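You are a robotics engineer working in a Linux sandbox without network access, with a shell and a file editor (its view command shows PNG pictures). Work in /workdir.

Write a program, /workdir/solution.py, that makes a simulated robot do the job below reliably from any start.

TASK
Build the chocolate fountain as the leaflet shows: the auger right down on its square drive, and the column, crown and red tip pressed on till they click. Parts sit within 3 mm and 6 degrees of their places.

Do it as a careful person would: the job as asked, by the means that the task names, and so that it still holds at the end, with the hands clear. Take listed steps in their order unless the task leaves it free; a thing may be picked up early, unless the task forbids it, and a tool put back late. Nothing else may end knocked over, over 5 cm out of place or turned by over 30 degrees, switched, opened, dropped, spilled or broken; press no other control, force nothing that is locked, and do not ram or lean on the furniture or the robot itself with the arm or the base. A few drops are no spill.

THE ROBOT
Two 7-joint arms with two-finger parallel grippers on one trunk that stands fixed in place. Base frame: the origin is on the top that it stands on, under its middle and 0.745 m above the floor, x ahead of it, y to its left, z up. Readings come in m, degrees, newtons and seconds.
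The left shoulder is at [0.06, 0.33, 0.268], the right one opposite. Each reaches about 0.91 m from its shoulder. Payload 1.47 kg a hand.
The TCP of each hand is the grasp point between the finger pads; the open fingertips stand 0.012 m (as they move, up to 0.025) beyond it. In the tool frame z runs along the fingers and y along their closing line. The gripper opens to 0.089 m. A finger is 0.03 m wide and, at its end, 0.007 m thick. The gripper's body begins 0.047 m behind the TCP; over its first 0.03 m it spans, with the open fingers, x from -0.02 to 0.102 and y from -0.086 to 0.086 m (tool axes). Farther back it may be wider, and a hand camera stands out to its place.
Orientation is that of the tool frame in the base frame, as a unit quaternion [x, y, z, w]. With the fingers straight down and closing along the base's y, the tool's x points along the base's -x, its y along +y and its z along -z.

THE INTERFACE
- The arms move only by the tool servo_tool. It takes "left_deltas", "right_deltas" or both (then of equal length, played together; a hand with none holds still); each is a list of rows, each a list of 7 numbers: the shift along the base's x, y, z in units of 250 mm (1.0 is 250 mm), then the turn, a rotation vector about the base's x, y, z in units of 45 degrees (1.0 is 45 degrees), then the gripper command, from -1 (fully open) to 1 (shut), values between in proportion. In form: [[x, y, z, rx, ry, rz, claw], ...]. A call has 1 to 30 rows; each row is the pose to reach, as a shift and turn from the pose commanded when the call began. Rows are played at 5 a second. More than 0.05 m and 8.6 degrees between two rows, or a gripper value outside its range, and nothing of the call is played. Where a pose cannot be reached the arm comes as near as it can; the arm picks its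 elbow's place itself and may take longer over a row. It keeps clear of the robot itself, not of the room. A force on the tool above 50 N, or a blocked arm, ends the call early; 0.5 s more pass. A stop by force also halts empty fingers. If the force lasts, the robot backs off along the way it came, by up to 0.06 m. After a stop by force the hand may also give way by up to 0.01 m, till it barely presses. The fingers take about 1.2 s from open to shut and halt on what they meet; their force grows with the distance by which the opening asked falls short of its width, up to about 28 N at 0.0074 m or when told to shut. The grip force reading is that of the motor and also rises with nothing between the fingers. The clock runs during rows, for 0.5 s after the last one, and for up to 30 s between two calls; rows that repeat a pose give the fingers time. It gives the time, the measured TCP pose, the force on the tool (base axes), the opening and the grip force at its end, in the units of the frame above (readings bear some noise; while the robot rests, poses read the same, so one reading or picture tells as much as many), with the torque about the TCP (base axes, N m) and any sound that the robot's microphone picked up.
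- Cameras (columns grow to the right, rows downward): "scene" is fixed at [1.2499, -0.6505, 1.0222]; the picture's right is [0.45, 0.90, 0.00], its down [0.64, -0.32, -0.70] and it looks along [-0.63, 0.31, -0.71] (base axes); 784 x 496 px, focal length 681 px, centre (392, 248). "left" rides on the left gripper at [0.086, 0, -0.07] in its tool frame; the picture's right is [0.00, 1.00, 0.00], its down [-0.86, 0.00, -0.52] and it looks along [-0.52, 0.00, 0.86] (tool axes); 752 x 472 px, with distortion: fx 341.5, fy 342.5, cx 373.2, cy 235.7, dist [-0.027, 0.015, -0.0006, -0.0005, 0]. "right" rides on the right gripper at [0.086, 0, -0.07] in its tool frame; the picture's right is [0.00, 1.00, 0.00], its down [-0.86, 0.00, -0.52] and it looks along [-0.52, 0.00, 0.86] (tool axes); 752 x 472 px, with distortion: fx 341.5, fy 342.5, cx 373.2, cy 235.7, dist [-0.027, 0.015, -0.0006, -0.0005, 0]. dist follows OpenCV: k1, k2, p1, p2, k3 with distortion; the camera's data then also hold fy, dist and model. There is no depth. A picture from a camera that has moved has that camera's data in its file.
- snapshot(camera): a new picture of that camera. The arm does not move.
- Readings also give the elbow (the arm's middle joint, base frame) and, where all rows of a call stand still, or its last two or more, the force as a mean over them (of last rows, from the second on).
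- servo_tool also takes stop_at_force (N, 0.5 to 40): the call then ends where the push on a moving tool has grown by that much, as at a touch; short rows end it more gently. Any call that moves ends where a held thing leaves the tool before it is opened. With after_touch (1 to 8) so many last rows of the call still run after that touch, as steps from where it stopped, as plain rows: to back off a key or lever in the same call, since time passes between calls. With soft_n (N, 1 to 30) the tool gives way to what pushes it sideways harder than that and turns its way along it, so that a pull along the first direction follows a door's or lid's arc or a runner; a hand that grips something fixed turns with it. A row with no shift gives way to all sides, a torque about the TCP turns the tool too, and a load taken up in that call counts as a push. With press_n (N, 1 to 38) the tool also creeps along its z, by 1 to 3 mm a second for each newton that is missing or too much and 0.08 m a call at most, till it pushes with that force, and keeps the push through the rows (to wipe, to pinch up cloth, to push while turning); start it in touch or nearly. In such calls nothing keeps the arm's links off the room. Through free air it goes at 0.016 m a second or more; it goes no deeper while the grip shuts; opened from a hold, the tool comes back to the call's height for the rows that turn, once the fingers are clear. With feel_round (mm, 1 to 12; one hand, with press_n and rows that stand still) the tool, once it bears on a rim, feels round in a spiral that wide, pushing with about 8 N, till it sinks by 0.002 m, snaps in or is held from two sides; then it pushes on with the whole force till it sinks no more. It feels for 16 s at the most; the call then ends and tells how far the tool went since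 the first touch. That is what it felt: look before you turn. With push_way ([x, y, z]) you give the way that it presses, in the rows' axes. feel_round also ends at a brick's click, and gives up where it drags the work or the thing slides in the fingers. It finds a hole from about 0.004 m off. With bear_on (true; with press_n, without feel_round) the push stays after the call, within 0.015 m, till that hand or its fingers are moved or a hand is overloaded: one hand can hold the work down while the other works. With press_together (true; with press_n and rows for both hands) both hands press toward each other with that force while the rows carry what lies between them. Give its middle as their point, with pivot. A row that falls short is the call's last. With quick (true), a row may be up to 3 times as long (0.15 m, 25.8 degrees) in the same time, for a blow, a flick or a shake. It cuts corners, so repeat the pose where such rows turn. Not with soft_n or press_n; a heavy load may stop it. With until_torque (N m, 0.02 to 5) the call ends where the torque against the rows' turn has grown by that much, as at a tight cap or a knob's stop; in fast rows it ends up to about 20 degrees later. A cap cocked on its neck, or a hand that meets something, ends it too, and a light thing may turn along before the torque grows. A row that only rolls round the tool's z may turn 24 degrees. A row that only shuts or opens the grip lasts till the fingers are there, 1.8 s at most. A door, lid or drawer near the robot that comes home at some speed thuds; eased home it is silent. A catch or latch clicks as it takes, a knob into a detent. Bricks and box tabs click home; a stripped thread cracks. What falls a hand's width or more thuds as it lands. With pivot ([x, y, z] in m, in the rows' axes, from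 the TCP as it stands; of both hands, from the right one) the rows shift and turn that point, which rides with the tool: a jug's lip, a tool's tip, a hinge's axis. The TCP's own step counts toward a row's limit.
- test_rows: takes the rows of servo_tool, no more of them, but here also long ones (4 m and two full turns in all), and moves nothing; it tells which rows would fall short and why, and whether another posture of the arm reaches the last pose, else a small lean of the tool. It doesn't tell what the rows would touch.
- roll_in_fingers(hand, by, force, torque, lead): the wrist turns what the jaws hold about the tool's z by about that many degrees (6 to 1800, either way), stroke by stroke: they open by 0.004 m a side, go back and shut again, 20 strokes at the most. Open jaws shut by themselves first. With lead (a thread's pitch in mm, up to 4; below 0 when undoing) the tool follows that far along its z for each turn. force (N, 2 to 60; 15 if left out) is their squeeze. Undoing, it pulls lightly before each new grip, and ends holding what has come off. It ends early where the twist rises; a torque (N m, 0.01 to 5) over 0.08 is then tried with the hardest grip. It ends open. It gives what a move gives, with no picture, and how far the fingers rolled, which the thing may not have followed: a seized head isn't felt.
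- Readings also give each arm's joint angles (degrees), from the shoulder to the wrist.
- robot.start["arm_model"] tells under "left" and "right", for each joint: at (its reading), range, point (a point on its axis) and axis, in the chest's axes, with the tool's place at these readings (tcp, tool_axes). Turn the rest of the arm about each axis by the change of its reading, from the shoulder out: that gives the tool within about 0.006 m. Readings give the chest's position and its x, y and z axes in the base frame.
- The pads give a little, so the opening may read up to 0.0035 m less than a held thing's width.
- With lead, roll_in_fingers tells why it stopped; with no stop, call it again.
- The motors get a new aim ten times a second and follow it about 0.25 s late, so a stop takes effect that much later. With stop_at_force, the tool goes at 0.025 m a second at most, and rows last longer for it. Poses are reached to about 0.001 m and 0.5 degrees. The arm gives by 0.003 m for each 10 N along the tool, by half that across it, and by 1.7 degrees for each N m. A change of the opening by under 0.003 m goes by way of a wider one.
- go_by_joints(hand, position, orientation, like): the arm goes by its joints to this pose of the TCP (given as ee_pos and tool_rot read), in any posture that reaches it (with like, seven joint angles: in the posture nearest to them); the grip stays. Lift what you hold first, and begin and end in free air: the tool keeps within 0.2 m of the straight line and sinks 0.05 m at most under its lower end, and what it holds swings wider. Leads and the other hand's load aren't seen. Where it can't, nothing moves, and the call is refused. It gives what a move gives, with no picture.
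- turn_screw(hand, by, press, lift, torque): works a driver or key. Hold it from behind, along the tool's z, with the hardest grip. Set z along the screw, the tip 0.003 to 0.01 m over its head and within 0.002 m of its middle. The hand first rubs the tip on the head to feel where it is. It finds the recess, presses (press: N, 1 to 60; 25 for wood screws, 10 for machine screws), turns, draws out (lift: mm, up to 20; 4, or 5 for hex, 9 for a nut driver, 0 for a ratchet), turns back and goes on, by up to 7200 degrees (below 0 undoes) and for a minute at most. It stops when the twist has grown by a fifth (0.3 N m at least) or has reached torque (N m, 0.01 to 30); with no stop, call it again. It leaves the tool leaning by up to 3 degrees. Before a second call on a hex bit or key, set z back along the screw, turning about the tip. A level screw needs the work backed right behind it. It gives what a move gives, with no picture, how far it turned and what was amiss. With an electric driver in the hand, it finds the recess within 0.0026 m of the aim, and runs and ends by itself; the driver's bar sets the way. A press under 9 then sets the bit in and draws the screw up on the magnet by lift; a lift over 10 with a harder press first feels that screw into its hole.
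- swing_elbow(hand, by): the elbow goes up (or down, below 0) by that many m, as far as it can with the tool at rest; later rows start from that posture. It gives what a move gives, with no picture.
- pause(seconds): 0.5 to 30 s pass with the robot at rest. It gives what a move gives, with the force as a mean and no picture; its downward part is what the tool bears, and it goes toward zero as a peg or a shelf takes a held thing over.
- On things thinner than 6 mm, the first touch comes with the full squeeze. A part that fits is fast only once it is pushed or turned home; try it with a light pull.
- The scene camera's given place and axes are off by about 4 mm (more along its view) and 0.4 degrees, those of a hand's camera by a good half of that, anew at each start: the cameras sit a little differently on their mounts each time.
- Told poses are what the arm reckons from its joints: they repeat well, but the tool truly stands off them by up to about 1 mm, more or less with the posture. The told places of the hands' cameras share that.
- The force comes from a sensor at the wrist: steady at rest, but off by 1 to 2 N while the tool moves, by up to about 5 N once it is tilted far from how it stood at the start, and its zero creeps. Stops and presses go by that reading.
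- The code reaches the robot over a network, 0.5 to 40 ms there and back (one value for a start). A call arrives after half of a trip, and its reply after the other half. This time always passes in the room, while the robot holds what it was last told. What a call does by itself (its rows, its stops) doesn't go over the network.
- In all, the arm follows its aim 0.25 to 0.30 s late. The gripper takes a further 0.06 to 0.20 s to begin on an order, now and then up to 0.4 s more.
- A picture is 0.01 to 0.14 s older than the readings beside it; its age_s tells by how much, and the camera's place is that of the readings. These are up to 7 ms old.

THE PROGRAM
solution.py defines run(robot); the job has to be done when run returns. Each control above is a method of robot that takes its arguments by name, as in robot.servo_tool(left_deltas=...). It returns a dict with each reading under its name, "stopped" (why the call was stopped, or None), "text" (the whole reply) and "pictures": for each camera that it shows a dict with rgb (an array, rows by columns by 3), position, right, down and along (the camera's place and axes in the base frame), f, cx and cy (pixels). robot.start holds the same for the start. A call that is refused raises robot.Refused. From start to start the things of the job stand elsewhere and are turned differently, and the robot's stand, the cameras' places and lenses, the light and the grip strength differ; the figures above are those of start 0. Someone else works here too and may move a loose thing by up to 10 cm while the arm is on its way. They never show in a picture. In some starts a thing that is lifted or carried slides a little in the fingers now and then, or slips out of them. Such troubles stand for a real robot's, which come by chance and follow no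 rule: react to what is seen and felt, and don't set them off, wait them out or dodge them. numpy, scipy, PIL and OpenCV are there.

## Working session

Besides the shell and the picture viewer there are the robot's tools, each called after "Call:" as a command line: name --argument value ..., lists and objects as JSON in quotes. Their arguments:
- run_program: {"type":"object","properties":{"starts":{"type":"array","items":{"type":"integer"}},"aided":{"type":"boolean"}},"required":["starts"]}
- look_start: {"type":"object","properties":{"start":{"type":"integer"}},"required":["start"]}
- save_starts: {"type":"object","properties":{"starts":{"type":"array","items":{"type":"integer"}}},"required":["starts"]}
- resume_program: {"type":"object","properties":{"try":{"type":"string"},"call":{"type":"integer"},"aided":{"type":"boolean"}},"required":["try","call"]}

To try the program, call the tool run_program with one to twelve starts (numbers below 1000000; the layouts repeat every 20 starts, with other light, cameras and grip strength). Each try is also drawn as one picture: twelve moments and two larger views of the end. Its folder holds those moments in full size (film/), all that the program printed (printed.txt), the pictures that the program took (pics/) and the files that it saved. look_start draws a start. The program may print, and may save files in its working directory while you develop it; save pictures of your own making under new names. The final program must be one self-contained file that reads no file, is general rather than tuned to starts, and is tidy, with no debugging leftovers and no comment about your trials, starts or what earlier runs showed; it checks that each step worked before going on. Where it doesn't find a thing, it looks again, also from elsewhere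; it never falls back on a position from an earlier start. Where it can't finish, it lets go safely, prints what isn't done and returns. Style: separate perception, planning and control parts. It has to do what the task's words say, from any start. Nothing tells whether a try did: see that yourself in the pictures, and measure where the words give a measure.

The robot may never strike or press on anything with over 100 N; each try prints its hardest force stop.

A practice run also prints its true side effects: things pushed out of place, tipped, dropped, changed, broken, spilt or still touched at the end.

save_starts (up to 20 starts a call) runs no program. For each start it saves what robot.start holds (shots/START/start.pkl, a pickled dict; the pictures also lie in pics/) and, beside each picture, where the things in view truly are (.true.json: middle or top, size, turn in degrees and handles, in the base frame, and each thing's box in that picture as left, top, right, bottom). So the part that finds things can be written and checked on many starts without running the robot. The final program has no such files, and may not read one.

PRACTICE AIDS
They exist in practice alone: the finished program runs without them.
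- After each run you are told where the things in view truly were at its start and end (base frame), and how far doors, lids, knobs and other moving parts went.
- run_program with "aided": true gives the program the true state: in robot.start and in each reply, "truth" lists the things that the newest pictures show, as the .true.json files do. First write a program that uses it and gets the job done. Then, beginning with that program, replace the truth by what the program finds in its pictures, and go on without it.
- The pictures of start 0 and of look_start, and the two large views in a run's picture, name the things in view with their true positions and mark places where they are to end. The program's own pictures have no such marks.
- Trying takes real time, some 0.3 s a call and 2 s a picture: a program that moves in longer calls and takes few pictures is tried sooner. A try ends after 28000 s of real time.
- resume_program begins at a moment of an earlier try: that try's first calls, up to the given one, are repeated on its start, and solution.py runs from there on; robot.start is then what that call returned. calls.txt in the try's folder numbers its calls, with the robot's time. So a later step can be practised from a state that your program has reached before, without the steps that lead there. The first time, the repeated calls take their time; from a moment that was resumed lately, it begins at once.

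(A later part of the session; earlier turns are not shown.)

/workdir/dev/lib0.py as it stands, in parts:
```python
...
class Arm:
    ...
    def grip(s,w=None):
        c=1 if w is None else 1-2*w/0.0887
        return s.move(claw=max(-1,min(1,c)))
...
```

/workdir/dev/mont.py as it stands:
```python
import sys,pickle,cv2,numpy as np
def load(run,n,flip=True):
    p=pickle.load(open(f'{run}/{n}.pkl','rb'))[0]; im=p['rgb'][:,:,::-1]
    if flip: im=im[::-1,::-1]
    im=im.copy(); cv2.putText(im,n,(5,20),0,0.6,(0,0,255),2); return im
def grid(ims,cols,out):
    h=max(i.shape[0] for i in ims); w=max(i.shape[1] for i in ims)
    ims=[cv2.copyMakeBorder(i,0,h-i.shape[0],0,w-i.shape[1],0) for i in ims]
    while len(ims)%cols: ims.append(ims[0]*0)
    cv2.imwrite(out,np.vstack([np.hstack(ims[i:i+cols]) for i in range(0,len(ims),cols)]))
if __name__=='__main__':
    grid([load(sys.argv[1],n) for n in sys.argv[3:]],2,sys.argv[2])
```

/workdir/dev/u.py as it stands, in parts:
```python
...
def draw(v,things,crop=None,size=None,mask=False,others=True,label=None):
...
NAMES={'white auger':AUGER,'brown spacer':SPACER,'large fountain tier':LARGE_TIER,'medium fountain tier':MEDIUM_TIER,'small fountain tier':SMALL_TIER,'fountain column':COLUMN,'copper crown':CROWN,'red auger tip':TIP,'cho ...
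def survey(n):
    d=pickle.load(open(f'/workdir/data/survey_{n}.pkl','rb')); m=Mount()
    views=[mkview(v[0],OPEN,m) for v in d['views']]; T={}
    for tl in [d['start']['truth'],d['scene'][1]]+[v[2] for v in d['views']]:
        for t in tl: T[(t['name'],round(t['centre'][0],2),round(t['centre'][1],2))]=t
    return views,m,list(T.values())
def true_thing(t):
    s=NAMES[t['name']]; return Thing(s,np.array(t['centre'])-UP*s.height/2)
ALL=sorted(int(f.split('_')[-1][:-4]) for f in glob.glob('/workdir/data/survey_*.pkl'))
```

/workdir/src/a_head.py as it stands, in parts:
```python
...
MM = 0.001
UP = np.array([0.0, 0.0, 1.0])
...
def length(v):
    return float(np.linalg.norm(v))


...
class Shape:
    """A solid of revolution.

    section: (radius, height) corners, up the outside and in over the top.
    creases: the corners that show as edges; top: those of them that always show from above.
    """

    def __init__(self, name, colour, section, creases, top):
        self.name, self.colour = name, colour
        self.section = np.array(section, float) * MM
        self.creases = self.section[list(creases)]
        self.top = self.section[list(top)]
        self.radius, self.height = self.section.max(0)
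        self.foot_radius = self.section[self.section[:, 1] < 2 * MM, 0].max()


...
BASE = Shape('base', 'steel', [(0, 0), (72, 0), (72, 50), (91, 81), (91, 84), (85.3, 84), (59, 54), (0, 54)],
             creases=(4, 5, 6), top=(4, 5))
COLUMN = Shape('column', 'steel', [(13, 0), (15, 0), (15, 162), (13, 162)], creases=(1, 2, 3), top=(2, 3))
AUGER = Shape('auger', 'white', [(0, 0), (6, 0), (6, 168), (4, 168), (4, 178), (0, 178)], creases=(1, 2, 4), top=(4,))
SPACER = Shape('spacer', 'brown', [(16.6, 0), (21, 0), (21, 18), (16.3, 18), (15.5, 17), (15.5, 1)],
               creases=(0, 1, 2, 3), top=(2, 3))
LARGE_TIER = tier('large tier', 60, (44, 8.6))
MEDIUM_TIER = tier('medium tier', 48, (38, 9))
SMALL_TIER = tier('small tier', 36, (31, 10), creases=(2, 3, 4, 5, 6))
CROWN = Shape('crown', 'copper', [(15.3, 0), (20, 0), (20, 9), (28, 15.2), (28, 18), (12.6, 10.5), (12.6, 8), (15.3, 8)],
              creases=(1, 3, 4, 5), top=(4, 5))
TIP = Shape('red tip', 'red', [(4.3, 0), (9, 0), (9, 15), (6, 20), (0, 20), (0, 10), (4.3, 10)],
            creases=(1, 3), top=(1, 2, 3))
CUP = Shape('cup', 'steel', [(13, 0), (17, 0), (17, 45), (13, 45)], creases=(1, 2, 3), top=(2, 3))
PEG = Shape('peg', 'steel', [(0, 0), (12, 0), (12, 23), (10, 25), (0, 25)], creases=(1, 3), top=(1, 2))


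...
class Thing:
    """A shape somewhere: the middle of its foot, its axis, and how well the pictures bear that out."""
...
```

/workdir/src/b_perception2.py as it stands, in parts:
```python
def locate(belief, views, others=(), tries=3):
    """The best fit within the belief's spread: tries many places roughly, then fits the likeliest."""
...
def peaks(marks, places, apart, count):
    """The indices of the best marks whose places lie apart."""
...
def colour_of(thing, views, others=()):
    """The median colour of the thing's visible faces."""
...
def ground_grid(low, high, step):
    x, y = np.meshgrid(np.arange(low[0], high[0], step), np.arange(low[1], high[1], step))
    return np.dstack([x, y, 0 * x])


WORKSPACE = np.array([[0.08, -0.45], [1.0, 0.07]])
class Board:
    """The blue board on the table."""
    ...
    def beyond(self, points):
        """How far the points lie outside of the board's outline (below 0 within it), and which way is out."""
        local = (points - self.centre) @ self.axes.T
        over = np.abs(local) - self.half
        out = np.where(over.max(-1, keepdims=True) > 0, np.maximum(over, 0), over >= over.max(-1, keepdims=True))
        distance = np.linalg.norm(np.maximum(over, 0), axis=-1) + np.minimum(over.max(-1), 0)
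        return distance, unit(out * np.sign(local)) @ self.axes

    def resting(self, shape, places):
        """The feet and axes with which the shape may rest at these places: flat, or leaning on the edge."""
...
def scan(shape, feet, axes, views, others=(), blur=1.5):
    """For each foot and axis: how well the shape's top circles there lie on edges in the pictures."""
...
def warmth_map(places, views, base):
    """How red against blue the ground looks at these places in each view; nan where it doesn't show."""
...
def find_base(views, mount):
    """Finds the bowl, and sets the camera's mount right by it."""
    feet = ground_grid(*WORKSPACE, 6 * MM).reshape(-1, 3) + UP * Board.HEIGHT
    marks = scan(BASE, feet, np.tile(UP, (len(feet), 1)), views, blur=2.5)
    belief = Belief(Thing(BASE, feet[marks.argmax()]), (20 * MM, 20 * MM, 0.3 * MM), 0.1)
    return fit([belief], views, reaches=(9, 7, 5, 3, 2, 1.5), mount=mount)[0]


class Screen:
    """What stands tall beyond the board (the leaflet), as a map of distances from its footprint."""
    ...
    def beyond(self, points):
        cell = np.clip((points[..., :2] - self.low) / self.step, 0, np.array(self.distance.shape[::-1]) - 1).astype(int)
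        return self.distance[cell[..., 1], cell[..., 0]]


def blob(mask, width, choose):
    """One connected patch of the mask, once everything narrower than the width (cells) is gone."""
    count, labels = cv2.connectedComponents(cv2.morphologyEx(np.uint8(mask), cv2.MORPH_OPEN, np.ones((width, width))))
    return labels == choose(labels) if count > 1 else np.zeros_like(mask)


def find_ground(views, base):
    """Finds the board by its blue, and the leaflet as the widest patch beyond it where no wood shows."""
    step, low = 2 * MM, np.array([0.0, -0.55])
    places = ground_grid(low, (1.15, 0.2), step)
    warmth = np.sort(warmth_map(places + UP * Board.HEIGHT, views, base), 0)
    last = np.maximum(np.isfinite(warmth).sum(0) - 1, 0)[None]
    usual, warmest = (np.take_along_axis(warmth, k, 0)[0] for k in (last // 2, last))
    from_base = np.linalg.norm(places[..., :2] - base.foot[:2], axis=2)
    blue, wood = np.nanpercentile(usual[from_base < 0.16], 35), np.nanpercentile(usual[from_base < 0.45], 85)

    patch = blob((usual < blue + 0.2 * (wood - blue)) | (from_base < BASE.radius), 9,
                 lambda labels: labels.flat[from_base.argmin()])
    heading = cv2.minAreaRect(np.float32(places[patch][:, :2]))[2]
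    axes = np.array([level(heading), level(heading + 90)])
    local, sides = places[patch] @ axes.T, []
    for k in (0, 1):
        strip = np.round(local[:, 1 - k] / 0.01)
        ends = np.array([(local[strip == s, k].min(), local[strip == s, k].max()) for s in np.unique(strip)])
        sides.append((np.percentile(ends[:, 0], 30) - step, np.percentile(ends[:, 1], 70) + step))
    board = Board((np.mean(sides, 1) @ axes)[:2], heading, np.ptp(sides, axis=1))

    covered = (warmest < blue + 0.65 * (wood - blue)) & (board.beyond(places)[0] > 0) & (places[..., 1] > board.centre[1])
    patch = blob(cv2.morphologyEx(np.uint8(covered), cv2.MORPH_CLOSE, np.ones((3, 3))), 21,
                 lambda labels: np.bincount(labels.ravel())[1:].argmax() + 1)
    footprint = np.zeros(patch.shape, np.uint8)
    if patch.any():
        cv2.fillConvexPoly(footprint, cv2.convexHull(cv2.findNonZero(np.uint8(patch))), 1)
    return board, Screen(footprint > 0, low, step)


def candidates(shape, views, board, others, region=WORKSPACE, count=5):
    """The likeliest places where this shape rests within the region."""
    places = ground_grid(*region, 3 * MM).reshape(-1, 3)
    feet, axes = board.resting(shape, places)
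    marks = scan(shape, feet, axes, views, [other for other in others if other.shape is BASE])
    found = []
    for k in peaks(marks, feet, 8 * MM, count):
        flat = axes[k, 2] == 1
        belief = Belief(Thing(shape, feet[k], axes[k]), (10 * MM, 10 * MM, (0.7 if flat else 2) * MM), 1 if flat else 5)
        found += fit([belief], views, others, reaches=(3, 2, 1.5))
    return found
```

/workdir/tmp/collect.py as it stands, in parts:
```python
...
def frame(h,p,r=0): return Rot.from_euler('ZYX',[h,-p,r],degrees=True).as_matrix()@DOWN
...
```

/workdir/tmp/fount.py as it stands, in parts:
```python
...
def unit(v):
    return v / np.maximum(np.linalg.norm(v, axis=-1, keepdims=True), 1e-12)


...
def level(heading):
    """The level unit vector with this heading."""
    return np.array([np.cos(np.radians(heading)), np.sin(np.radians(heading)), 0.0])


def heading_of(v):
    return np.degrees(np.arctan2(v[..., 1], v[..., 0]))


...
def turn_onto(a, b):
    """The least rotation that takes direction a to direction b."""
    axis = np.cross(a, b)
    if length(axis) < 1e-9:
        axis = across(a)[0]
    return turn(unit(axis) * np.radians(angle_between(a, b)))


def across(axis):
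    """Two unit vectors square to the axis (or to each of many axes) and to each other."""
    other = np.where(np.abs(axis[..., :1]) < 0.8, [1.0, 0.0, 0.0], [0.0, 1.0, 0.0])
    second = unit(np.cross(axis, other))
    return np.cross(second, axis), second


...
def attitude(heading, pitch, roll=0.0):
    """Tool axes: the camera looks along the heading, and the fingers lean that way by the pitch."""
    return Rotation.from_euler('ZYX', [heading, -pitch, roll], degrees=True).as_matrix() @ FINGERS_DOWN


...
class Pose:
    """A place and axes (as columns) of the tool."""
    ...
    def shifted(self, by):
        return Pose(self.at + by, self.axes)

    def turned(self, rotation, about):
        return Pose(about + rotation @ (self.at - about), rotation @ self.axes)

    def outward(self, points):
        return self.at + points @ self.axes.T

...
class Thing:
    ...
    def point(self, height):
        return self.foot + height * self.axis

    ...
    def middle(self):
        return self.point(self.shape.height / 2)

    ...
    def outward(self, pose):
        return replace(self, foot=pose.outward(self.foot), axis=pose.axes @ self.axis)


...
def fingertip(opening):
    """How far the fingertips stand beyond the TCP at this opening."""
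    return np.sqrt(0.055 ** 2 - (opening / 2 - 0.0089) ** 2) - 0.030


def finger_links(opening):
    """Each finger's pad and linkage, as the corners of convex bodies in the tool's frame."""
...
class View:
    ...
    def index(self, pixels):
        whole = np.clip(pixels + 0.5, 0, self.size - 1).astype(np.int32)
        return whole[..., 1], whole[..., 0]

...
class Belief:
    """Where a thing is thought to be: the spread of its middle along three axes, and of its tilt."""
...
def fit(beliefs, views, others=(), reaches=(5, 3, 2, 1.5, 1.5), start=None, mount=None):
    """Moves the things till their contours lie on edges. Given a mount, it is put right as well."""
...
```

```bash
cd /workdir && python3 - <<'E'
import re
p='src/a_head.py'; s=open(p).read()
s=s.replace("""AUGER = Shape('auger', 'white', [(0, 0), (6, 0), (6, 168), (4, 168), (4, 178), (0, 178)], creases=(1, 2, 4), top=(4,))""",
"""AUGER = Shape('auger', 'white', [(0, 0), (9.7, 0), (9.7, 13.8), (6, 13.8), (6, 168), (4, 168), (4, 178), (0, 178)],
              creases=(1, 4, 6), top=(6,))""")
s=s.replace("""PEG = Shape('peg', 'steel', [(0, 0), (12, 0), (12, 23), (10, 25), (0, 25)], creases=(1, 3), top=(1, 2))""",
"""PEG = Shape('peg', 'steel', [(0, 0), (11.6, 0), (11.6, 22.6), (9.2, 25), (0, 25)], creases=(1, 3), top=(1, 2, 3))""")
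open(p,'w').write(s)
p='src/b_perception2.py'; s=open(p).read()
s=s.replace("""    warmth = np.sort(warmth_map(places + UP * Board.HEIGHT, views, base), 0)
    last = np.maximum(np.isfinite(warmth).sum(0) - 1, 0)[None]
    usual, warmest = (np.take_along_axis(warmth, k, 0)[0] for k in (last // 2, last))
""","""    warmth = np.sort(warmth_map(places + UP * Board.HEIGHT, views, base), 0)
    usual = np.take_along_axis(warmth, np.maximum(np.isfinite(warmth).sum(0) - 1, 0)[None] // 2, 0)[0]
""")
s=s.replace("covered = (warmest <","covered = (usual <").replace("cv2.MORPH_CLOSE, np.ones((3, 3))), 21","cv2.MORPH_CLOSE, np.ones((7, 7))), 21")
i=s.index("def candidates(")
s=s[:i]+'''def apart(a, b):
    """The level distance between two things' middles."""
    return length((a.middle - b.middle)[:2])


def overlap(a, b):
    return apart(a, b) < a.shape.foot_radius + b.shape.foot_radius - 5 * MM


REDNESS = {'steel': (0, 1.35), 'white': (0, 1.35), 'brown': (1.12, 9), 'copper': (1.4, 9), 'red': (2.2, 99)}


def convincing(thing, views, others=()):
    """Whether the edges and the colour are those of such a thing."""
    if thing.support < thing.shape.proof:
        return False
    red, green, _ = colour_of(thing, views, others)
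    low, high = REDNESS[thing.shape.colour]
    return low < red / max(green, 1) < high


def resting_belief(thing, spread=10 * MM):
    flat = thing.tilt < 4
    return Belief(thing, (spread, spread, (0.7 if flat else 2) * MM), 1 if flat else 5)


def candidates(shape, views, board, others, region, count):
    """Fits of the shape at the likeliest free places where it may rest within the region."""
    places = ground_grid(*region, 3 * MM).reshape(-1, 3)
    for other in others:
        if other.foot[2] < 0.05:
            gap = shape.foot_radius + other.shape.foot_radius - 5 * MM
            places = places[np.linalg.norm((places - other.middle)[:, :2], axis=1) > gap]
    feet, axes = board.resting(shape, places)
    marks = scan(shape, feet, axes, views, [other for other in others if other.shape is BASE])
    found = []
    for k in peaks(marks, feet, 8 * MM, count):
        found += fit([resting_belief(Thing(shape, feet[k], axes[k]))], views, others, reaches=(3, 2, 1.5))
    return found


def find_things(shapes, views, board, others, region=WORKSPACE):
    """Finds as many of these shapes as show. The surest claim their places first; the rest are sought anew."""
    found, missing = [], list(shapes)
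    for _ in range(3):
        known = [*others, *found]
        offers = [thing for shape in dict.fromkeys(missing)
                  for thing in candidates(shape, views, board, known, region, 3 + 3 * missing.count(shape))]
        for thing in sorted(offers, key=lambda offer: -offer.support):
            around = [*others, *found]
            if thing.shape not in missing or thing.support < 0.25 or any(overlap(thing, other) for other in found):
                continue
            thing = max(thing, locate(resting_belief(thing, 4 * MM), views, around), key=lambda fitted: fitted.support)
            if convincing(thing, views, around) and not any(overlap(thing, other) for other in found):
                found.append(thing)
                missing.remove(thing.shape)
        if not missing or len(known) == len(others) + len(found):
            break
    return found
'''
open(p,'w').write(s)
p='src/a_head.py'; s=open(p).read()
s=s.replace('''    creases: the corners that show as edges; top: those of them that always show from above.
    """

    def __init__(self, name, colour, section, creases, top):
        self.name, self.colour = name, colour''','''    creases: the corners that show as edges; top: those of them that always show from above.
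    proof: the least support by the pictures at which such a thing is taken to be there.
    """

    def __init__(self, name, colour, section, creases, top, proof=0.4):
        self.name, self.colour, self.proof = name, colour, proof''')
s=s.replace("creases=(1, 2, 3), top=(2, 3))\nPEG","creases=(1, 2, 3), top=(2, 3), proof=0.3)\nPEG").replace("top=(1, 2, 3))\n\n\n@data","top=(1, 2, 3),\n            proof=0.3)\n\n\n@data").replace("creases=(1, 4, 6), top=(6,))","creases=(1, 4, 6), top=(6,), proof=0.2)")
open(p,'w').write(s)
E
cat > tmp/t9.py <<'E'
import sys; sys.path.insert(0,'dev')
from u import *
W=[LARGE_TIER,MEDIUM_TIER,SMALL_TIER,SPACER,SPACER,SPACER,CROWN,TIP,COLUMN,CUP,PEG]
for n in ALL[int(sys.argv[1])::2]:
    views,m,T=survey(n); t0=time.time(); b=find_base(views,m); B,S=find_ground(views,b)
    tb=[t for t in T if 'board' in t['name']][0]['centre']; lf=[t for t in T if 'leaflet' in t['name']][0]
    xs=np.arange(0.2,1.0,0.005); ys=np.arange(-0.1,0.2,0.002); G=np.dstack(np.meshgrid(xs,ys)); M=S.beyond(G)<0; y0=ys[M.any(1)].min(); xr=xs[M[ys<y0+0.1].any(0)]
    F=find_things(W,views,B,[b]); s=''
    for c in F:
        tr=[np.array(t['centre']) for t in T if NAMES.get(t['name']) is c.shape]
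        if c.shape is CUP: tr=[np.array(tb)+[.23,.11,.0045]]
        if c.shape is PEG: tr=[np.array(tb)+[-.2,-.11,-.005]]
        d=min(length(c.middle-x) for x in tr); s+=f'{c.shape.name[:3]} {c.support:.2f}'+(f' !{d*1e3:.0f}' if d>0.005 else '')+', '
    cup=[c for c in F if c.shape is CUP]
    if cup:
        a=locate(Belief(Thing(AUGER,cup[0].foot),(1.5*MM,1.5*MM,1*MM),3),views,[b,*F]); ta=[t for t in T if 'auger' in t['name'] and 'white' in t['name']][0]
        s+=f'aug {a.support:.2f} {length(a.middle-ta["centre"])*1e3:.0f} t{a.tilt:.1f}'
    print(n,len(F),s,'| leaf',round(y0-lf['centre'][1],3),np.array([xr.min(),xr.max()])-lf['centre'][0],'%.0fs'%(time.time()-t0))
E
export OMP_NUM_THREADS=1; python3 -c "import sys; sys.path.insert(0,'dev'); import u"; (python3 tmp/t9.py 0 > tmp/o0 2>&1 & sleep 1; python3 tmp/t9.py 1 > tmp/o1 2>&1; wait); cat tmp/o0 tmp/o1
```

```text
1 11 spa 0.87, spa 0.86, cro 0.85, spa 0.75, red 0.69, lar 0.67, med 0.66, col 0.65, sma 0.62, peg 0.58, cup 0.48, aug 0.25 2 t0.1 | leaf -0.106 [-0.22  0.29] 13s
10 11 cro 0.86, spa 0.77, spa 0.74, red 0.67, lar 0.65, col 0.65, sma 0.65, spa 0.77, med 0.61, cup 0.48, peg 0.52, aug 0.31 4 t2.4 | leaf -0.126 [-0.23  0.25] 15s
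20 11 cro 0.84, spa 0.80, spa 0.76, spa 0.74, med 0.65, lar 0.63, red 0.60, sma 0.52, col 0.53, cup 0.45, peg 0.50, aug 0.31 5 t3.0 | leaf -0.106 [-0.23  0.25] 15s
24 11 cro 0.89, spa 0.79, spa 0.77, spa 0.76, sma 0.68, med 0.68, red 0.67, lar 0.66, col 0.62, cup 0.54, peg 0.55, aug 0.28 5 t2.7 | leaf -0.106 [-0.25  0.25] 15s
26 11 cro 0.85, spa 0.77, spa 0.71, spa 0.69, med 0.67, col 0.65, lar 0.63, red 0.61, sma 0.62, cup 0.46, peg 0.56, aug 0.33 3 t2.9 | leaf -0.106 [-0.24  0.24] 13s
29 11 spa 0.83, spa 0.79, cro 0.77, lar 0.70, col 0.69, med 0.66, red 0.64, sma 0.62, spa 0.80, peg 0.60, cup 0.48, aug 0.30 2 t0.5 | leaf -0.116 [-0.22  0.29] 14s
32 11 cro 0.89, spa 0.83, col 0.76, lar 0.74, spa 0.72, med 0.68, red 0.66, sma 0.66, peg 0.61, spa 0.57, cup 0.51, aug 0.31 4 t2.5 | leaf -0.105 [-0.24  0.26] 15s
38 11 cro 0.86, spa 0.84, spa 0.81, spa 0.80, red 0.68, med 0.65, lar 0.65, sma 0.65, col 0.61, peg 0.60, cup 0.46, aug 0.31 1 t0.9 | leaf -0.117 [-0.21  0.27] 14s
2 11 spa 0.83, col 0.75, spa 0.73, cro 0.71, lar 0.68, med 0.66, sma 0.64, red 0.62, peg 0.63, cup 0.48, spa 0.52 !164, aug 0.28 1 t0.3 | leaf -0.104 [-0.22  0.27] 15s
14 11 spa 0.79, cro 0.78, spa 0.76, red 0.69, spa 0.69, sma 0.67, col 0.66, lar 0.64, med 0.64, peg 0.63, cup 0.54, aug 0.21 4 t2.4 | leaf -0.105 [-0.23  0.24] 13s
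23 11 cro 0.88, spa 0.81, spa 0.78, med 0.69, red 0.68, sma 0.67, lar 0.67, spa 0.65, col 0.62, cup 0.47 !156, peg 0.61, aug 0.09 157 t2.1 | leaf -0.108 [-0.23  0.25] 15s
25 11 cro 0.79, spa 0.78, spa 0.77, col 0.75, spa 0.72, red 0.66, med 0.66, lar 0.65, sma 0.64, peg 0.54, cup 0.51, aug 0.31 3 t0.6 | leaf -0.103 [-0.23  0.26] 14s
28 11 spa 0.85, cro 0.83, spa 0.81, spa 0.69, med 0.69, lar 0.68, red 0.64, sma 0.60, col 0.56, cup 0.48, peg 0.55, aug 0.31 4 t2.6 | leaf -0.107 [-0.23  0.28] 14s
31 11 spa 0.82, spa 0.80, cro 0.75, lar 0.73, red 0.72, med 0.64, sma 0.64, spa 0.61, col 0.60, cup 0.57, peg 0.43 !499, aug 0.22 1 t2.6 | leaf -0.142 [-0.22  0.27] 15s
37 11 cro 0.80, spa 0.80, spa 0.76, red 0.69, lar 0.67, med 0.65, col 0.61, sma 0.61, peg 0.54, spa 0.49, cup 0.47, aug 0.33 2 t0.5 | leaf -0.19 [-0.38  0.22] 14s
39 11 spa 0.86, cro 0.82, spa 0.80, spa 0.73, red 0.70, med 0.69, col 0.68, lar 0.67, sma 0.62, cup 0.49, peg 0.54, aug 0.32 4 t3.7 | leaf -0.152 [-0.42 -0.35] 16s
```

```bash
cd /workdir && cat > tmp/t10.py <<'E'
import sys; sys.path.insert(0,'dev')
from u import *
W=[LARGE_TIER,MEDIUM_TIER,SMALL_TIER,SPACER,SPACER,SPACER,CROWN,TIP,COLUMN,CUP,PEG]
views,m,T=survey(2); b=find_base(views,m); B,S=find_ground(views,b)
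F=find_things(W,views,B,[b]); print([(f.middle,round(f.tilt)) for f in F if f.shape is SPACER])
ims=[]
for t in [F[-1]]+[true_thing(t) for t in T if 'spacer' in t['name'] and min(length(f.middle-t['centre']) for f in F)>0.01]:
    print(t.middle,t.support,colour_of(t,views,[b]))
    ims+=[draw(v,[t],t,200) for v in views]
for n in (37,39,31,1):
    views,m,T=survey(n); b=find_base(views,m); B,S=find_ground(views,b)
    step, low = 2 * MM, np.array([0.0, -0.55]); places = ground_grid(low, (1.15, 0.2), step)
    w=np.sort(warmth_map(places + UP * Board.HEIGHT, views, b), 0); us=np.take_along_axis(w, np.maximum(np.isfinite(w).sum(0) - 1, 0)[None] // 2, 0)[0]
    im=cv2.applyColorMap(np.uint8(np.nan_to_num(us*300+100).clip(0,255)),cv2.COLORMAP_JET); im[np.abs(S.distance)<0.003]=255
    ims.append(cv2.resize(im[::-1],(200,130)))
grid(ims,5,'tmp/m.png')
E
OMP_NUM_THREADS=1 python3 tmp/t10.py
```

```text
[(array([ 0.34, -0.19,  0.02]), 0), (array([ 0.88, -0.19,  0.02]), 1), (array([ 0.81, -0.04,  0.01]), 40)]
[ 0.81 -0.04  0.01] 0.5210461478414643 [112.79  90.46  61.07]
[ 0.36 -0.37  0.01] 0.0 [65.48 36.03 21.99]
```

View /workdir/tmp/m.png

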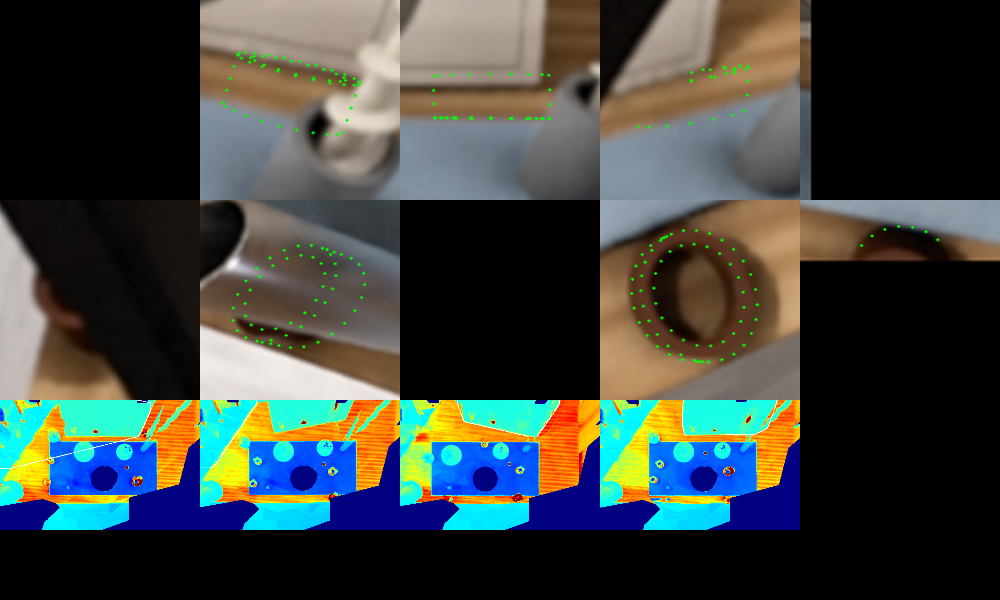

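```bash
cd /workdir && python3 - <<'E'
p='src/b_perception2.py'; s=open(p).read()
s=s.replace("blue + 0.65 * (wood - blue))","blue + 0.52 * (wood - blue))")
s=s.replace("[other for other in others if other.shape is BASE])","[other for other in others if other.shape.height > 0.04])")
s=s.replace('''            if convincing(thing, views, around) and not any(overlap(thing, other) for other in found):
                found.append(thing)
''','''            if thing.tilt < 34 and convincing(thing, views, around) and not any(overlap(thing, t) for t in found):
                found.append(thing)
''')
s=s.replace('''        return False
    red, green, _''','''        return False
    if thing.shape is CUP:
        return auger_in(thing, views, others).support > AUGER.proof
    red, green, _''')
s=s.replace('''def convincing(''','''def auger_in(cup, views, others):
    return locate(Belief(Thing(AUGER, cup.foot), (1.5 * MM, 1.5 * MM, 1 * MM), 2), views, [*others, cup])


def convincing(''')
open(p,'w').write(s)
p='src/a_head.py'; s=open(p).read()
s=s.replace("proof=0.2)","proof=0.15)").replace("top=(1, 2, 3),\n            proof=0.3)","top=(1, 2, 3))")
open(p,'w').write(s)
p='tmp/t9.py'; s=open(p).read()
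s=s.replace("""+', '""","""+(' [%.2f %.2f]'%((lambda k:(k[0]/k[1],k[1]/np.median([np.median(v.rgb[...,1]) for v in views])))(colour_of(c,views,[b]))) if c.shape is SPACER else '')+', '""")
open(p,'w').write(s)
E
export OMP_NUM_THREADS=1; python3 -c "import sys; sys.path.insert(0,'dev'); import u"; (python3 tmp/t9.py 0 > tmp/o0 2>&1 & sleep 1; python3 tmp/t9.py 1 > tmp/o1 2>&1; wait); cat tmp/o0 tmp/o1 | sed -E 's/(cro|red|lar|med|col|sma) 0\.[0-9]+, //g'
```

```text
1 11 spa 0.87 [1.40 0.33], spa 0.86 [1.44 0.28], spa 0.75 [1.46 0.32], peg 0.58, cup 0.48, aug 0.25 2 t0.1 | leaf -0.106 [-0.22  0.29] 14s
10 11 spa 0.77 [1.85 0.19], spa 0.74 [1.63 0.30], spa 0.77 [1.23 0.52], cup 0.48, peg 0.52, aug 0.31 4 t2.4 | leaf -0.124 [-0.23  0.25] 17s
20 11 spa 0.80 [1.33 0.32], spa 0.76 [1.51 0.25], spa 0.74 [1.31 0.35], cup 0.45, peg 0.50, aug 0.31 5 t3.0 | leaf -0.102 [-0.23  0.25] 16s
24 11 spa 0.79 [1.76 0.22], spa 0.77 [1.74 0.34], spa 0.76 [1.72 0.36], cup 0.54, peg 0.55, aug 0.28 5 t2.7 | leaf -0.104 [-0.25  0.24] 15s
26 11 spa 0.77 [1.69 0.27], spa 0.71 [1.67 0.26], spa 0.69 [1.61 0.31], cup 0.46, peg 0.56, aug 0.33 3 t2.9 | leaf -0.102 [-0.23  0.24] 15s
29 11 spa 0.83 [1.68 0.34], spa 0.79 [2.38 0.15], spa 0.80 [1.85 0.23], peg 0.60, cup 0.48, aug 0.30 2 t0.5 | leaf -0.114 [-0.22  0.29] 14s
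32 11 spa 0.83 [1.50 0.33], spa 0.72 [1.45 0.41], peg 0.61, spa 0.57 [1.72 0.26], cup 0.51, aug 0.31 4 t2.5 | leaf -0.105 [-0.24  0.26] 15s
38 11 spa 0.84 [1.61 0.32], spa 0.81 [1.85 0.20], spa 0.80 [1.60 0.29], peg 0.60, cup 0.46, aug 0.31 1 t0.9 | leaf -0.109 [-0.21  0.27] 14s
2 11 spa 0.83 [1.70 0.33], spa 0.73 [2.14 0.17], peg 0.63, cup 0.48, spa 0.65 [1.75 0.33], aug 0.28 1 t0.3 | leaf -0.1 [-0.22  0.27] 15s
14 11 spa 0.79 [2.03 0.18], spa 0.76 [1.81 0.19], spa 0.69 [1.55 0.31], peg 0.63, cup 0.54, aug 0.21 4 t2.4 | leaf -0.101 [-0.23  0.24] 15s
23 11 spa 0.81 [1.44 0.41], spa 0.78 [1.78 0.20], spa 0.65 [1.58 0.29], peg 0.61, cup 0.47, aug 0.34 1 t1.2 | leaf -0.108 [-0.23  0.25] 16s
25 11 spa 0.78 [1.91 0.22], spa 0.77 [1.75 0.27], spa 0.72 [2.13 0.19], peg 0.54, cup 0.51, aug 0.31 3 t0.6 | leaf -0.101 [-0.22  0.26] 13s
28 11 spa 0.85 [1.44 0.29], spa 0.81 [1.63 0.24], spa 0.69 [1.91 0.20], cup 0.48, peg 0.55, aug 0.31 4 t2.6 | leaf -0.105 [-0.23  0.28] 16s
31 11 spa 0.82 [1.71 0.21], spa 0.80 [1.59 0.24], spa 0.61 [1.81 0.12], cup 0.57, peg 0.46, aug 0.22 1 t2.6 | leaf -0.14 [-0.22  0.27] 15s
37 11 spa 0.80 [1.50 0.27], spa 0.76 [1.53 0.29], peg 0.54, spa 0.49 [1.70 0.24], cup 0.47, aug 0.33 2 t0.5 | leaf -0.19 [-0.38  0.21] 14s
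39 11 spa 0.86 [1.38 0.32], spa 0.80 [1.67 0.23], spa 0.73 [1.40 0.29], cup 0.49, peg 0.54, aug 0.32 4 t3.7 | leaf -0.15 [-0.42 -0.35] 15s
```

```bash
cd /workdir && cat > tmp/t10.py <<'E'
import sys; sys.path.insert(0,'dev')
from u import *
ims=[]
for n in (37,39,31,10):
    views,m,T=survey(n); b=find_base(views,m); B,S=find_ground(views,b)
    step, low = 2 * MM, np.array([0.0, -0.55]); places = ground_grid(low, (1.15, 0.2), step)
    w=np.sort(warmth_map(places + UP * Board.HEIGHT, views, b), 0); us=np.take_along_axis(w, np.maximum(np.isfinite(w).sum(0) - 1, 0)[None] // 2, 0)[0]
    fb=np.linalg.norm(places[..., :2] - b.foot[:2], axis=2); blue, wood = np.nanpercentile(us[fb < 0.16], 35), np.nanpercentile(us[fb < 0.45], 85)
    r=(us-blue)/(wood-blue); im=cv2.applyColorMap(np.uint8(np.nan_to_num(r*200).clip(0,255)),cv2.COLORMAP_JET); im[np.abs(S.distance)<0.002]=255
    print(n,blue,wood,'leaf',np.nanpercentile(r[320:350,270:330],[10,50,90]),'left',np.nanpercentile(r[280:350,60:140],[10,50,90]))
    ims.append(im[::-1][:280])
grid(ims,2,'tmp/m.png')
E
OMP_NUM_THREADS=1 python3 tmp/t10.py
```

```text
37 -0.16596736 0.27559924 leaf [0.42 0.42 0.43] left [0.32 0.34 0.9 ]
39 -0.16102365 0.28089175 leaf [0.39 0.4  0.43] left [0.3  0.32 0.86]
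31 -0.15839535 0.28771868 leaf [0.37 0.38 0.39] left [0.31 0.8  0.92]
10 -0.18850209 0.28426263 leaf [0.37 0.39 0.4 ] left [0.45 0.93 1.04]
```

View /workdir/tmp/m.png

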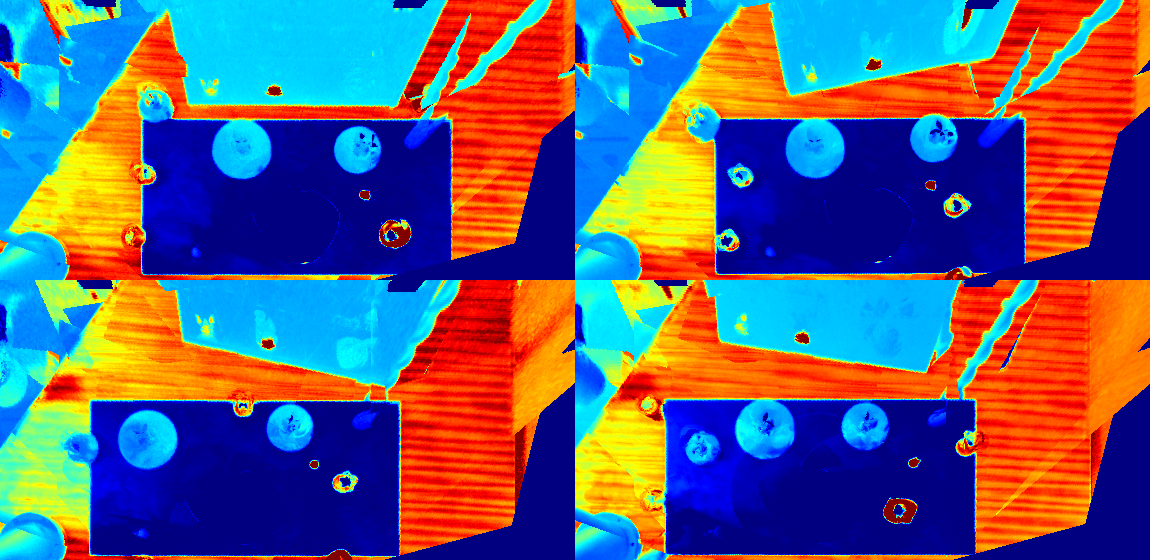

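```bash
cd /workdir && python3 - <<'E'
p='src/b_perception2.py'; s=open(p).read()
a=s.index("    covered = (usual <"); b=s.index("    patch = blob(cv2.morphologyEx(np.uint8(covered)")
s=s[:a]+'''    behind = (board.beyond(places)[0] > 0) & (places[..., 1] > board.centre[1])
    covered = (usual < blue + 0.6 * (wood - blue)) & behind & (places[..., 0] > places[patch][:, 0].min() + 0.06)
'''+s[b:]
open(p,'w').write(s)
E
cat > src/c_planning.py <<'E'


# ======================================================================================================
# Planning
# ======================================================================================================

@dataclass(frozen=True)
class Hold:
    """How a kind of part is gripped.

    width: between the fingers; gap: what they open beyond that; height: of the pads' lowest corner over the foot;
    pitches: leans of the hand with which the part can be put on the fountain, the best first.
    """
    width: float
    gap: float
    height: float
    pitches: tuple


RING_PITCHES = (42, 45)
HOLDS = {COLUMN: Hold(30 * MM, 20 * MM, 138 * MM, (10, 0, 22, 34)),
         AUGER: Hold(12 * MM, 26 * MM, 149 * MM, (10, 0, 20, 30)),
         SPACER: Hold(42 * MM, 20 * MM, 4 * MM, RING_PITCHES),
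         LARGE_TIER: Hold(42 * MM, 20 * MM, 16 * MM, RING_PITCHES),
         MEDIUM_TIER: Hold(42 * MM, 20 * MM, 16 * MM, RING_PITCHES),
         SMALL_TIER: Hold(42 * MM, 20 * MM, 16 * MM, RING_PITCHES),
         CROWN: Hold(56 * MM, 20 * MM, 6 * MM, (0, 15, -15, 30)),
         TIP: Hold(18 * MM, 20 * MM, 5 * MM, (0, 15, -15, 30))}
ANY_PITCH = (0, 15, -15, 30, -30, 42, -42, -52)


@dataclass(frozen=True)
class Step:
    """A step of the leaflet: the part, and how high above the bowl's foot its own foot sits and first meets."""
    shape: Shape
    seat: float
    entry: float
    clicks: bool = False


STEPS = [Step(COLUMN, 54 * MM, 74 * MM, clicks=True), Step(AUGER, 54 * MM, 216 * MM),
         Step(SPACER, 74 * MM, 216 * MM), Step(LARGE_TIER, 92 * MM, 216 * MM),
         Step(SPACER, 118 * MM, 216 * MM), Step(MEDIUM_TIER, 136 * MM, 216 * MM),
         Step(SPACER, 162 * MM, 216 * MM), Step(SMALL_TIER, 180 * MM, 216 * MM),
         Step(CROWN, 208 * MM, 216 * MM, clicks=True), Step(TIP, 222 * MM, 232 * MM, clicks=True)]

SHOULDER = np.array([0.06, -0.33, 0.268])
HOME = Pose(np.array([0.38, -0.30, 0.37]), attitude(100, 0))
PARKED = np.array([0.27, 0.26, 0.42])
POSTS = [(SHOULDER[:2], 0.075, 0.30), ((0.05, 0.0), 0.06, 0.9), (PARKED[:2], 0.14, 0.9)]


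def posture(poses):
    """For each pose: the joint angles, elbow and wrist of the arm with its elbow up, and how much reach is left."""
    upper, fore, upper_bend, fore_bend = 0.2977, 0.3512, 10.16, 12.75
    at, axes = np.array([pose.at for pose in poses]), np.array([pose.axes for pose in poses])
    x, z = axes[..., 0], axes[..., 2]
    forearm = unit((at - SHOULDER) * [1, 1, 0])
    for _ in range(8):
        offset = unit(forearm - z * (forearm * z).sum(1, keepdims=True))
        wrist = at - 0.247 * z - 0.076 * offset
        line = wrist - SHOULDER
        out, span = unit(line * [1, 1, 0]), np.linalg.norm(line, axis=1)
        slope = np.arcsin(line[:, 2] / span)
        at_shoulder, at_wrist = (np.arccos(np.clip((a * a + span ** 2 - b * b) / (2 * a * span), -1, 1))
                                 for a, b in ((upper, fore), (fore, upper)))
        fore_slope = slope - at_wrist - np.radians(fore_bend)
        forearm = out * np.cos(fore_slope)[:, None] + UP * np.sin(fore_slope)[:, None]
    elbow = SHOULDER + upper * (out * np.cos(slope + at_shoulder)[:, None] + UP * np.sin(slope + at_shoulder)[:, None])

    def signed(a, b, about):
        return np.degrees(np.arctan2((np.cross(a, b) * about).sum(1), (a * b).sum(1)))

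    lift = 90 - np.degrees(slope + at_shoulder) - upper_bend
    joints = np.c_[heading_of(out), lift, 0 * lift, 90 - lift - np.degrees(fore_slope),
                   signed(np.cross(UP, out), np.cross(forearm, z), forearm),
                   np.degrees(np.arccos((forearm * z).sum(1).clip(-1, 1))), signed(offset, x, z)]
    return joints, elbow, wrist, np.minimum(0.638 - span, np.linalg.norm(line[:, :2], axis=1) - 0.10)


def ease(joints, reach):
    """How far postures are from the arm's limits, in degrees (3 mm of reach count as one)."""
    low, high = np.array([-150, -105, -1, 0, -150, 22, -162]), np.array([120, 105, 1, 172, 150, 160, 162])
    return np.minimum(np.delete(np.minimum(joints - low, high - joints), 2, 1).min(1), reach / (3 * MM))


def along_outline(corners, spacing):
    """Points round a closed outline."""
    corners = np.array(corners, float)
    return np.vstack([np.linspace(a, b, int(length(b - a) / spacing) + 1, endpoint=False)
                      for a, b in zip(corners, np.roll(corners, -1, 0))])


@lru_cache(maxsize=None)
def hand_points(opening, spacing):
    """Points on the fingers, the gripper's body and the camera, in the tool's frame."""
    bodies = [(corners[::2], corners[1] - corners[0]) for corners in finger_links(opening)]
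    for outline, half in (([(-20, -47), (20, -47), (32, -80), (35, -125), (-35, -125), (-32, -80)], 50),
                          ([(-32, -80), (-56, -80), (-56, -117), (-32, -117)], 18),
                          ([(76, -76), (96, -64), (106, -83), (86, -95), (35, -120), (35, -100)], 45)):
        bodies.append(([(x * MM, -half * MM, z * MM) for x, z in outline], np.array([0, 2 * half * MM, 0])))
    return np.vstack([along_outline(outline, spacing) + share * depth for outline, depth in bodies
                      for share in np.linspace(0, 1, int(length(depth) / spacing) + 2)])


def skin_points(thing, spacing=12 * MM):
    """Points on a thing's outside."""
    angles, axes = np.linspace(0, 2 * np.pi, 16, endpoint=False), np.array([*across(thing.axis), thing.axis])
    return thing.foot + np.array([(r * np.cos(a), r * np.sin(a), z) for a in angles
                                  for r, z in along_outline(thing.shape.section, spacing)]) @ axes


FAR = 0.09


@lru_cache(maxsize=None)
def distance_table(shape):
    """Distances from the shape by radius and height, in steps of half a millimetre. The auger's flight counts."""
    section = np.array([(0, 0), (11.5, 0), (11.5, 147), (6, 147), (6, 178), (0, 178)]) * MM if shape is AUGER \
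        else shape.section
    solid = np.zeros(np.int32((section.max(0) + [FAR, 2 * FAR]) * 2000), np.uint8)
    cv2.fillPoly(solid, [np.int32(np.round((section + [0, FAR]) * 2000))[:, ::-1]], 1)
    return cv2.distanceTransform(1 - solid, cv2.DIST_L2, 5) / 2000


def distance_from(thing, points):
    table, local = distance_table(thing.shape), points - thing.foot
    z = local @ thing.axis
    r = np.sqrt(np.maximum((local ** 2).sum(-1) - z ** 2, 0))
    return table[np.minimum(r * 2000, table.shape[0] - 1).astype(int),
                 np.clip((z + FAR) * 2000, 0, table.shape[1] - 1).astype(int)]


@dataclass(frozen=True)
class World:
    """What is known of the table: the bowl, how many steps are done, and what else stands about."""
    board: Board
    screen: Screen
    base: Thing
    done: int = 0
    loose: tuple = ()
    fixed: tuple = ()

    def seated(self, step):
        return Thing(step.shape, self.base.point(step.seat), self.base.axis)

    @property
    def fountain(self):
        return [self.base, *map(self.seated, STEPS[:self.done])]

    @property
    def things(self):
        return [*self.fountain, *self.loose, *self.fixed]

    def without(self, thing):
        return replace(self, loose=tuple(other for other in self.loose if other is not thing))

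    def with_loose(self, thing):
        return replace(self, loose=(*self.loose, thing))

    def above_ground(self, points):
        beyond = np.maximum(self.board.beyond(points)[0], 0)
        over = points[..., 2] - Board.HEIGHT
        return np.minimum(np.where(beyond > 0, np.hypot(beyond, np.maximum(over, 0)), over), points[..., 2])

    def distance(self, points, things):
        """From each point to the nearest of these things, the leaflet and the robot's own parts, up to FAR."""
        nearest = np.maximum(self.screen.beyond(points), points[..., 2] - Screen.HEIGHT).clip(None, FAR)
        for centre, radius, height in POSTS:
            beside = np.linalg.norm(points[..., :2] - centre, axis=-1) - radius
            nearest = np.minimum(nearest, np.maximum(beside, points[..., 2] - height))
        corners = points.reshape(-1, 3).min(0), points.reshape(-1, 3).max(0)
        for thing in things:
            size = np.hypot(thing.shape.radius, thing.shape.height / 2)
            if length(thing.middle - thing.middle.clip(*corners)) < size + FAR:
                nearest = np.minimum(nearest, distance_from(thing, points))
        return nearest

    def arm_room(self, poses):
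        """For each pose: the ease of the arm's posture, the arm's least distance from all things, and its joints."""
        joints, elbow, wrist, reach = posture(poses)
        neck, top = (np.array([pose.at - back * pose.axes[:, 2] for pose in poses]) for back in (0.15, 0.26))
        centres = np.concatenate([np.linspace(a, b, n, axis=1) for a, b, n in
                                  ((neck, top, 5), (top, wrist, 3), (wrist, elbow, 12))], 1)
        radii = np.r_[np.full(5, 0.045), np.full(3, 0.055), np.linspace(0.06, 0.075, 12)]
        room = np.minimum(self.distance(centres, self.things), self.above_ground(centres)) - radii
        return ease(joints, reach), room.min(1), joints


def carried(points, poses):
    return np.array([pose.outward(points) for pose in poses])


@dataclass(frozen=True)
class Approach:
    """A pose at a thing, the pose from which the hand goes there, and what speaks for them."""
    pose: Pose
    hover: Pose
    opening: float
    merit: float
    pitch: float = 0.0


def grip_pose(thing, heading, pitch):
    """The tool's pose for gripping the thing; heading and pitch count as if the thing stood upright."""
    hold, axes, side = HOLDS[thing.shape], attitude(heading, pitch), 1 if pitch >= 0 else -1
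    corner = UP * hold.height - side * level(heading) * 15 * MM * max(1 - abs(pitch) / 50, 0.16)
    upright = Pose(thing.foot + corner - axes @ [side * 15 * MM, 0, fingertip(hold.width)], axes)
    return upright.turned(turn_onto(UP, thing.axis), thing.foot)


def judge(world, pose, hover, opening, ignore=()):
    """The merit of going straight from hover to pose with this opening, or None if there is no room for it."""
    poses = [Pose(at, pose.axes) for at in np.linspace(pose.at, hover.at, int(length(hover.at - pose.at) / 0.025) + 2)]
    comfort, room, _ = world.arm_room(poses)
    if comfort.min() < 0 or room.min() < 10 * MM:
        return None
    points = carried(hand_points(opening, 9 * MM), poses)
    clear = world.distance(points, [thing for thing in world.things if not any(thing is other for other in ignore)])
    if clear.min() < 4 * MM or clear[-1].min() < 12 * MM or world.above_ground(points).min() < 1.5 * MM:
        return None
    return min(clear.min() / 0.02, 1) + 0.6 * min(comfort.min() / 25, 1) + 0.4 * min(room.min() / 0.03, 1)


def grips(world, thing, pitches, headings=range(0, 360, 15)):
    """The ways to grip a loose thing with these pitches, the best first."""
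    hold, rest, found = HOLDS[thing.shape], world.without(thing), []
    for rank, pitch in enumerate(pitches):
        poses = [grip_pose(thing, heading, pitch) for heading in headings]
        comfort, room, _ = rest.arm_room(poses)
        for pose in (pose for pose, usable in zip(poses, (comfort >= 0) & (room > 10 * MM)) if usable):
            rise = 0.06 if thing.shape is AUGER else 0.055
            for cost, gap, way in ((0, hold.gap, UP), (0.2, hold.gap / 2, UP), (0.3, hold.gap, -pose.axes[:, 2])):
                hover = pose.shifted(rise * way)
                merit = judge(rest, pose, hover, hold.width + gap)
                if merit and distance_from(thing, pose.outward(hand_points(hold.width + gap, 9 * MM))).min() > 1 * MM:
                    found.append(Approach(pose, hover, hold.width + gap, merit - cost - 0.12 * rank, pitch))
                    break
        if found and max(grip.merit for grip in found) > 1.7:
            break
    return sorted(found, key=lambda grip: -grip.merit)


def pose_for(held, goal, heading):
    """The tool's pose, about at this heading, that brings a held thing (in the tool's frame) to the goal."""
    axes = turn_onto(held.axis, goal.axis * np.sign(goal.axis[2])) if False else None
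    return axes
E
```

```text
(no output)
```

```bash
cd /workdir && grep -n -B3 -A4 "pop" runs/*/printed.txt | cut -c1-230 | head -30; grep -n "snap" runs/*/printed.txt | cut -c1-200
```

```text
runs/008_start7/printed.txt-21-[-1.81304556  1.78037808  0.70235098]
runs/008_start7/printed.txt-22-   truth small fountain tier [0.281, -0.142, 0.023] 148.0 0 [0.01, 0.036]
runs/008_start7/printed.txt-23-open t 215.0 [ 486.  -261.4  171. ] e [-0.1  0.  -0.1] 0.0 F [-0.2, 0.8, 0.2] T [-0.11, -0.02, -0.04] w 0.054  
runs/008_start7/printed.txt:24:away t 218.6 [ 464.6 -282.8  299.7] e [-0.3 -0.2 -0.3] 0.1 F [0.0, 0.9, 0.5] T [-0.15, 0.0, -0.03] w 0.054  {'heard': 'pop'}
runs/008_start7/printed.txt-25-   truth small fountain tier [0.281, -0.142, 0.023] 148.0 0 [0.01, 0.036]
runs/008_start7/printed.txt-26-crown at t 226.6 [ 644.8 -305.1   37.5] e [0. 0. 0.] 0.0 F [0.0, 0.4, 0.5] T [-0.05, -0.01, 0.0] w 0.0749 q [2.6, 36.0, -0.2, 99.5, 0.1, 44.7, 82.4]  
runs/008_start7/printed.txt-27-grip t 228.5 [ 645.  -305.    37.9] e [0.2 0.1 0.4] 0.1 F [-0.1, 0.4, 0.7] T [-0.06, 0.0, 0.0] w 0.0547  
runs/008_start7/printed.txt-28-up t 230.6 [ 645.2 -305.3   88.1] e [ 0.2 -0.3  0.5] 0.0 F [0.3, 0.3, 0.3] T [-0.05, 0.03, 0.0] w 0.0547  
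runs/005_start7/printed.txt:35:dn t 48.7 [ 490.7 -255.   222.3] e [0.  0.  1.3] 0.2 F [-0.7, -0.2, 3.3] T [0.01, 0.07, -0.01] w 0.0295  {'heard': 'snap'}
runs/008_start7/printed.txt:39:dn t 246.4 [ 491.7 -254.4  247. ] e [0.4 0.3 1.4] 0.3 F [-0.3, 0.3, 3.2] T [0.0, 0.01, 0.0] w 0.0547  {'heard': 'snap'}
runs/008_start7/printed.txt:63:dn t 284.0 [ 491.3 -254.1  260.4] e [0.  0.6 2.9] 0.3 F [0.1, -0.2, 6.5] T [0.02, 0.04, 0.0] w 0.018  {'heard': 'snap'}
```

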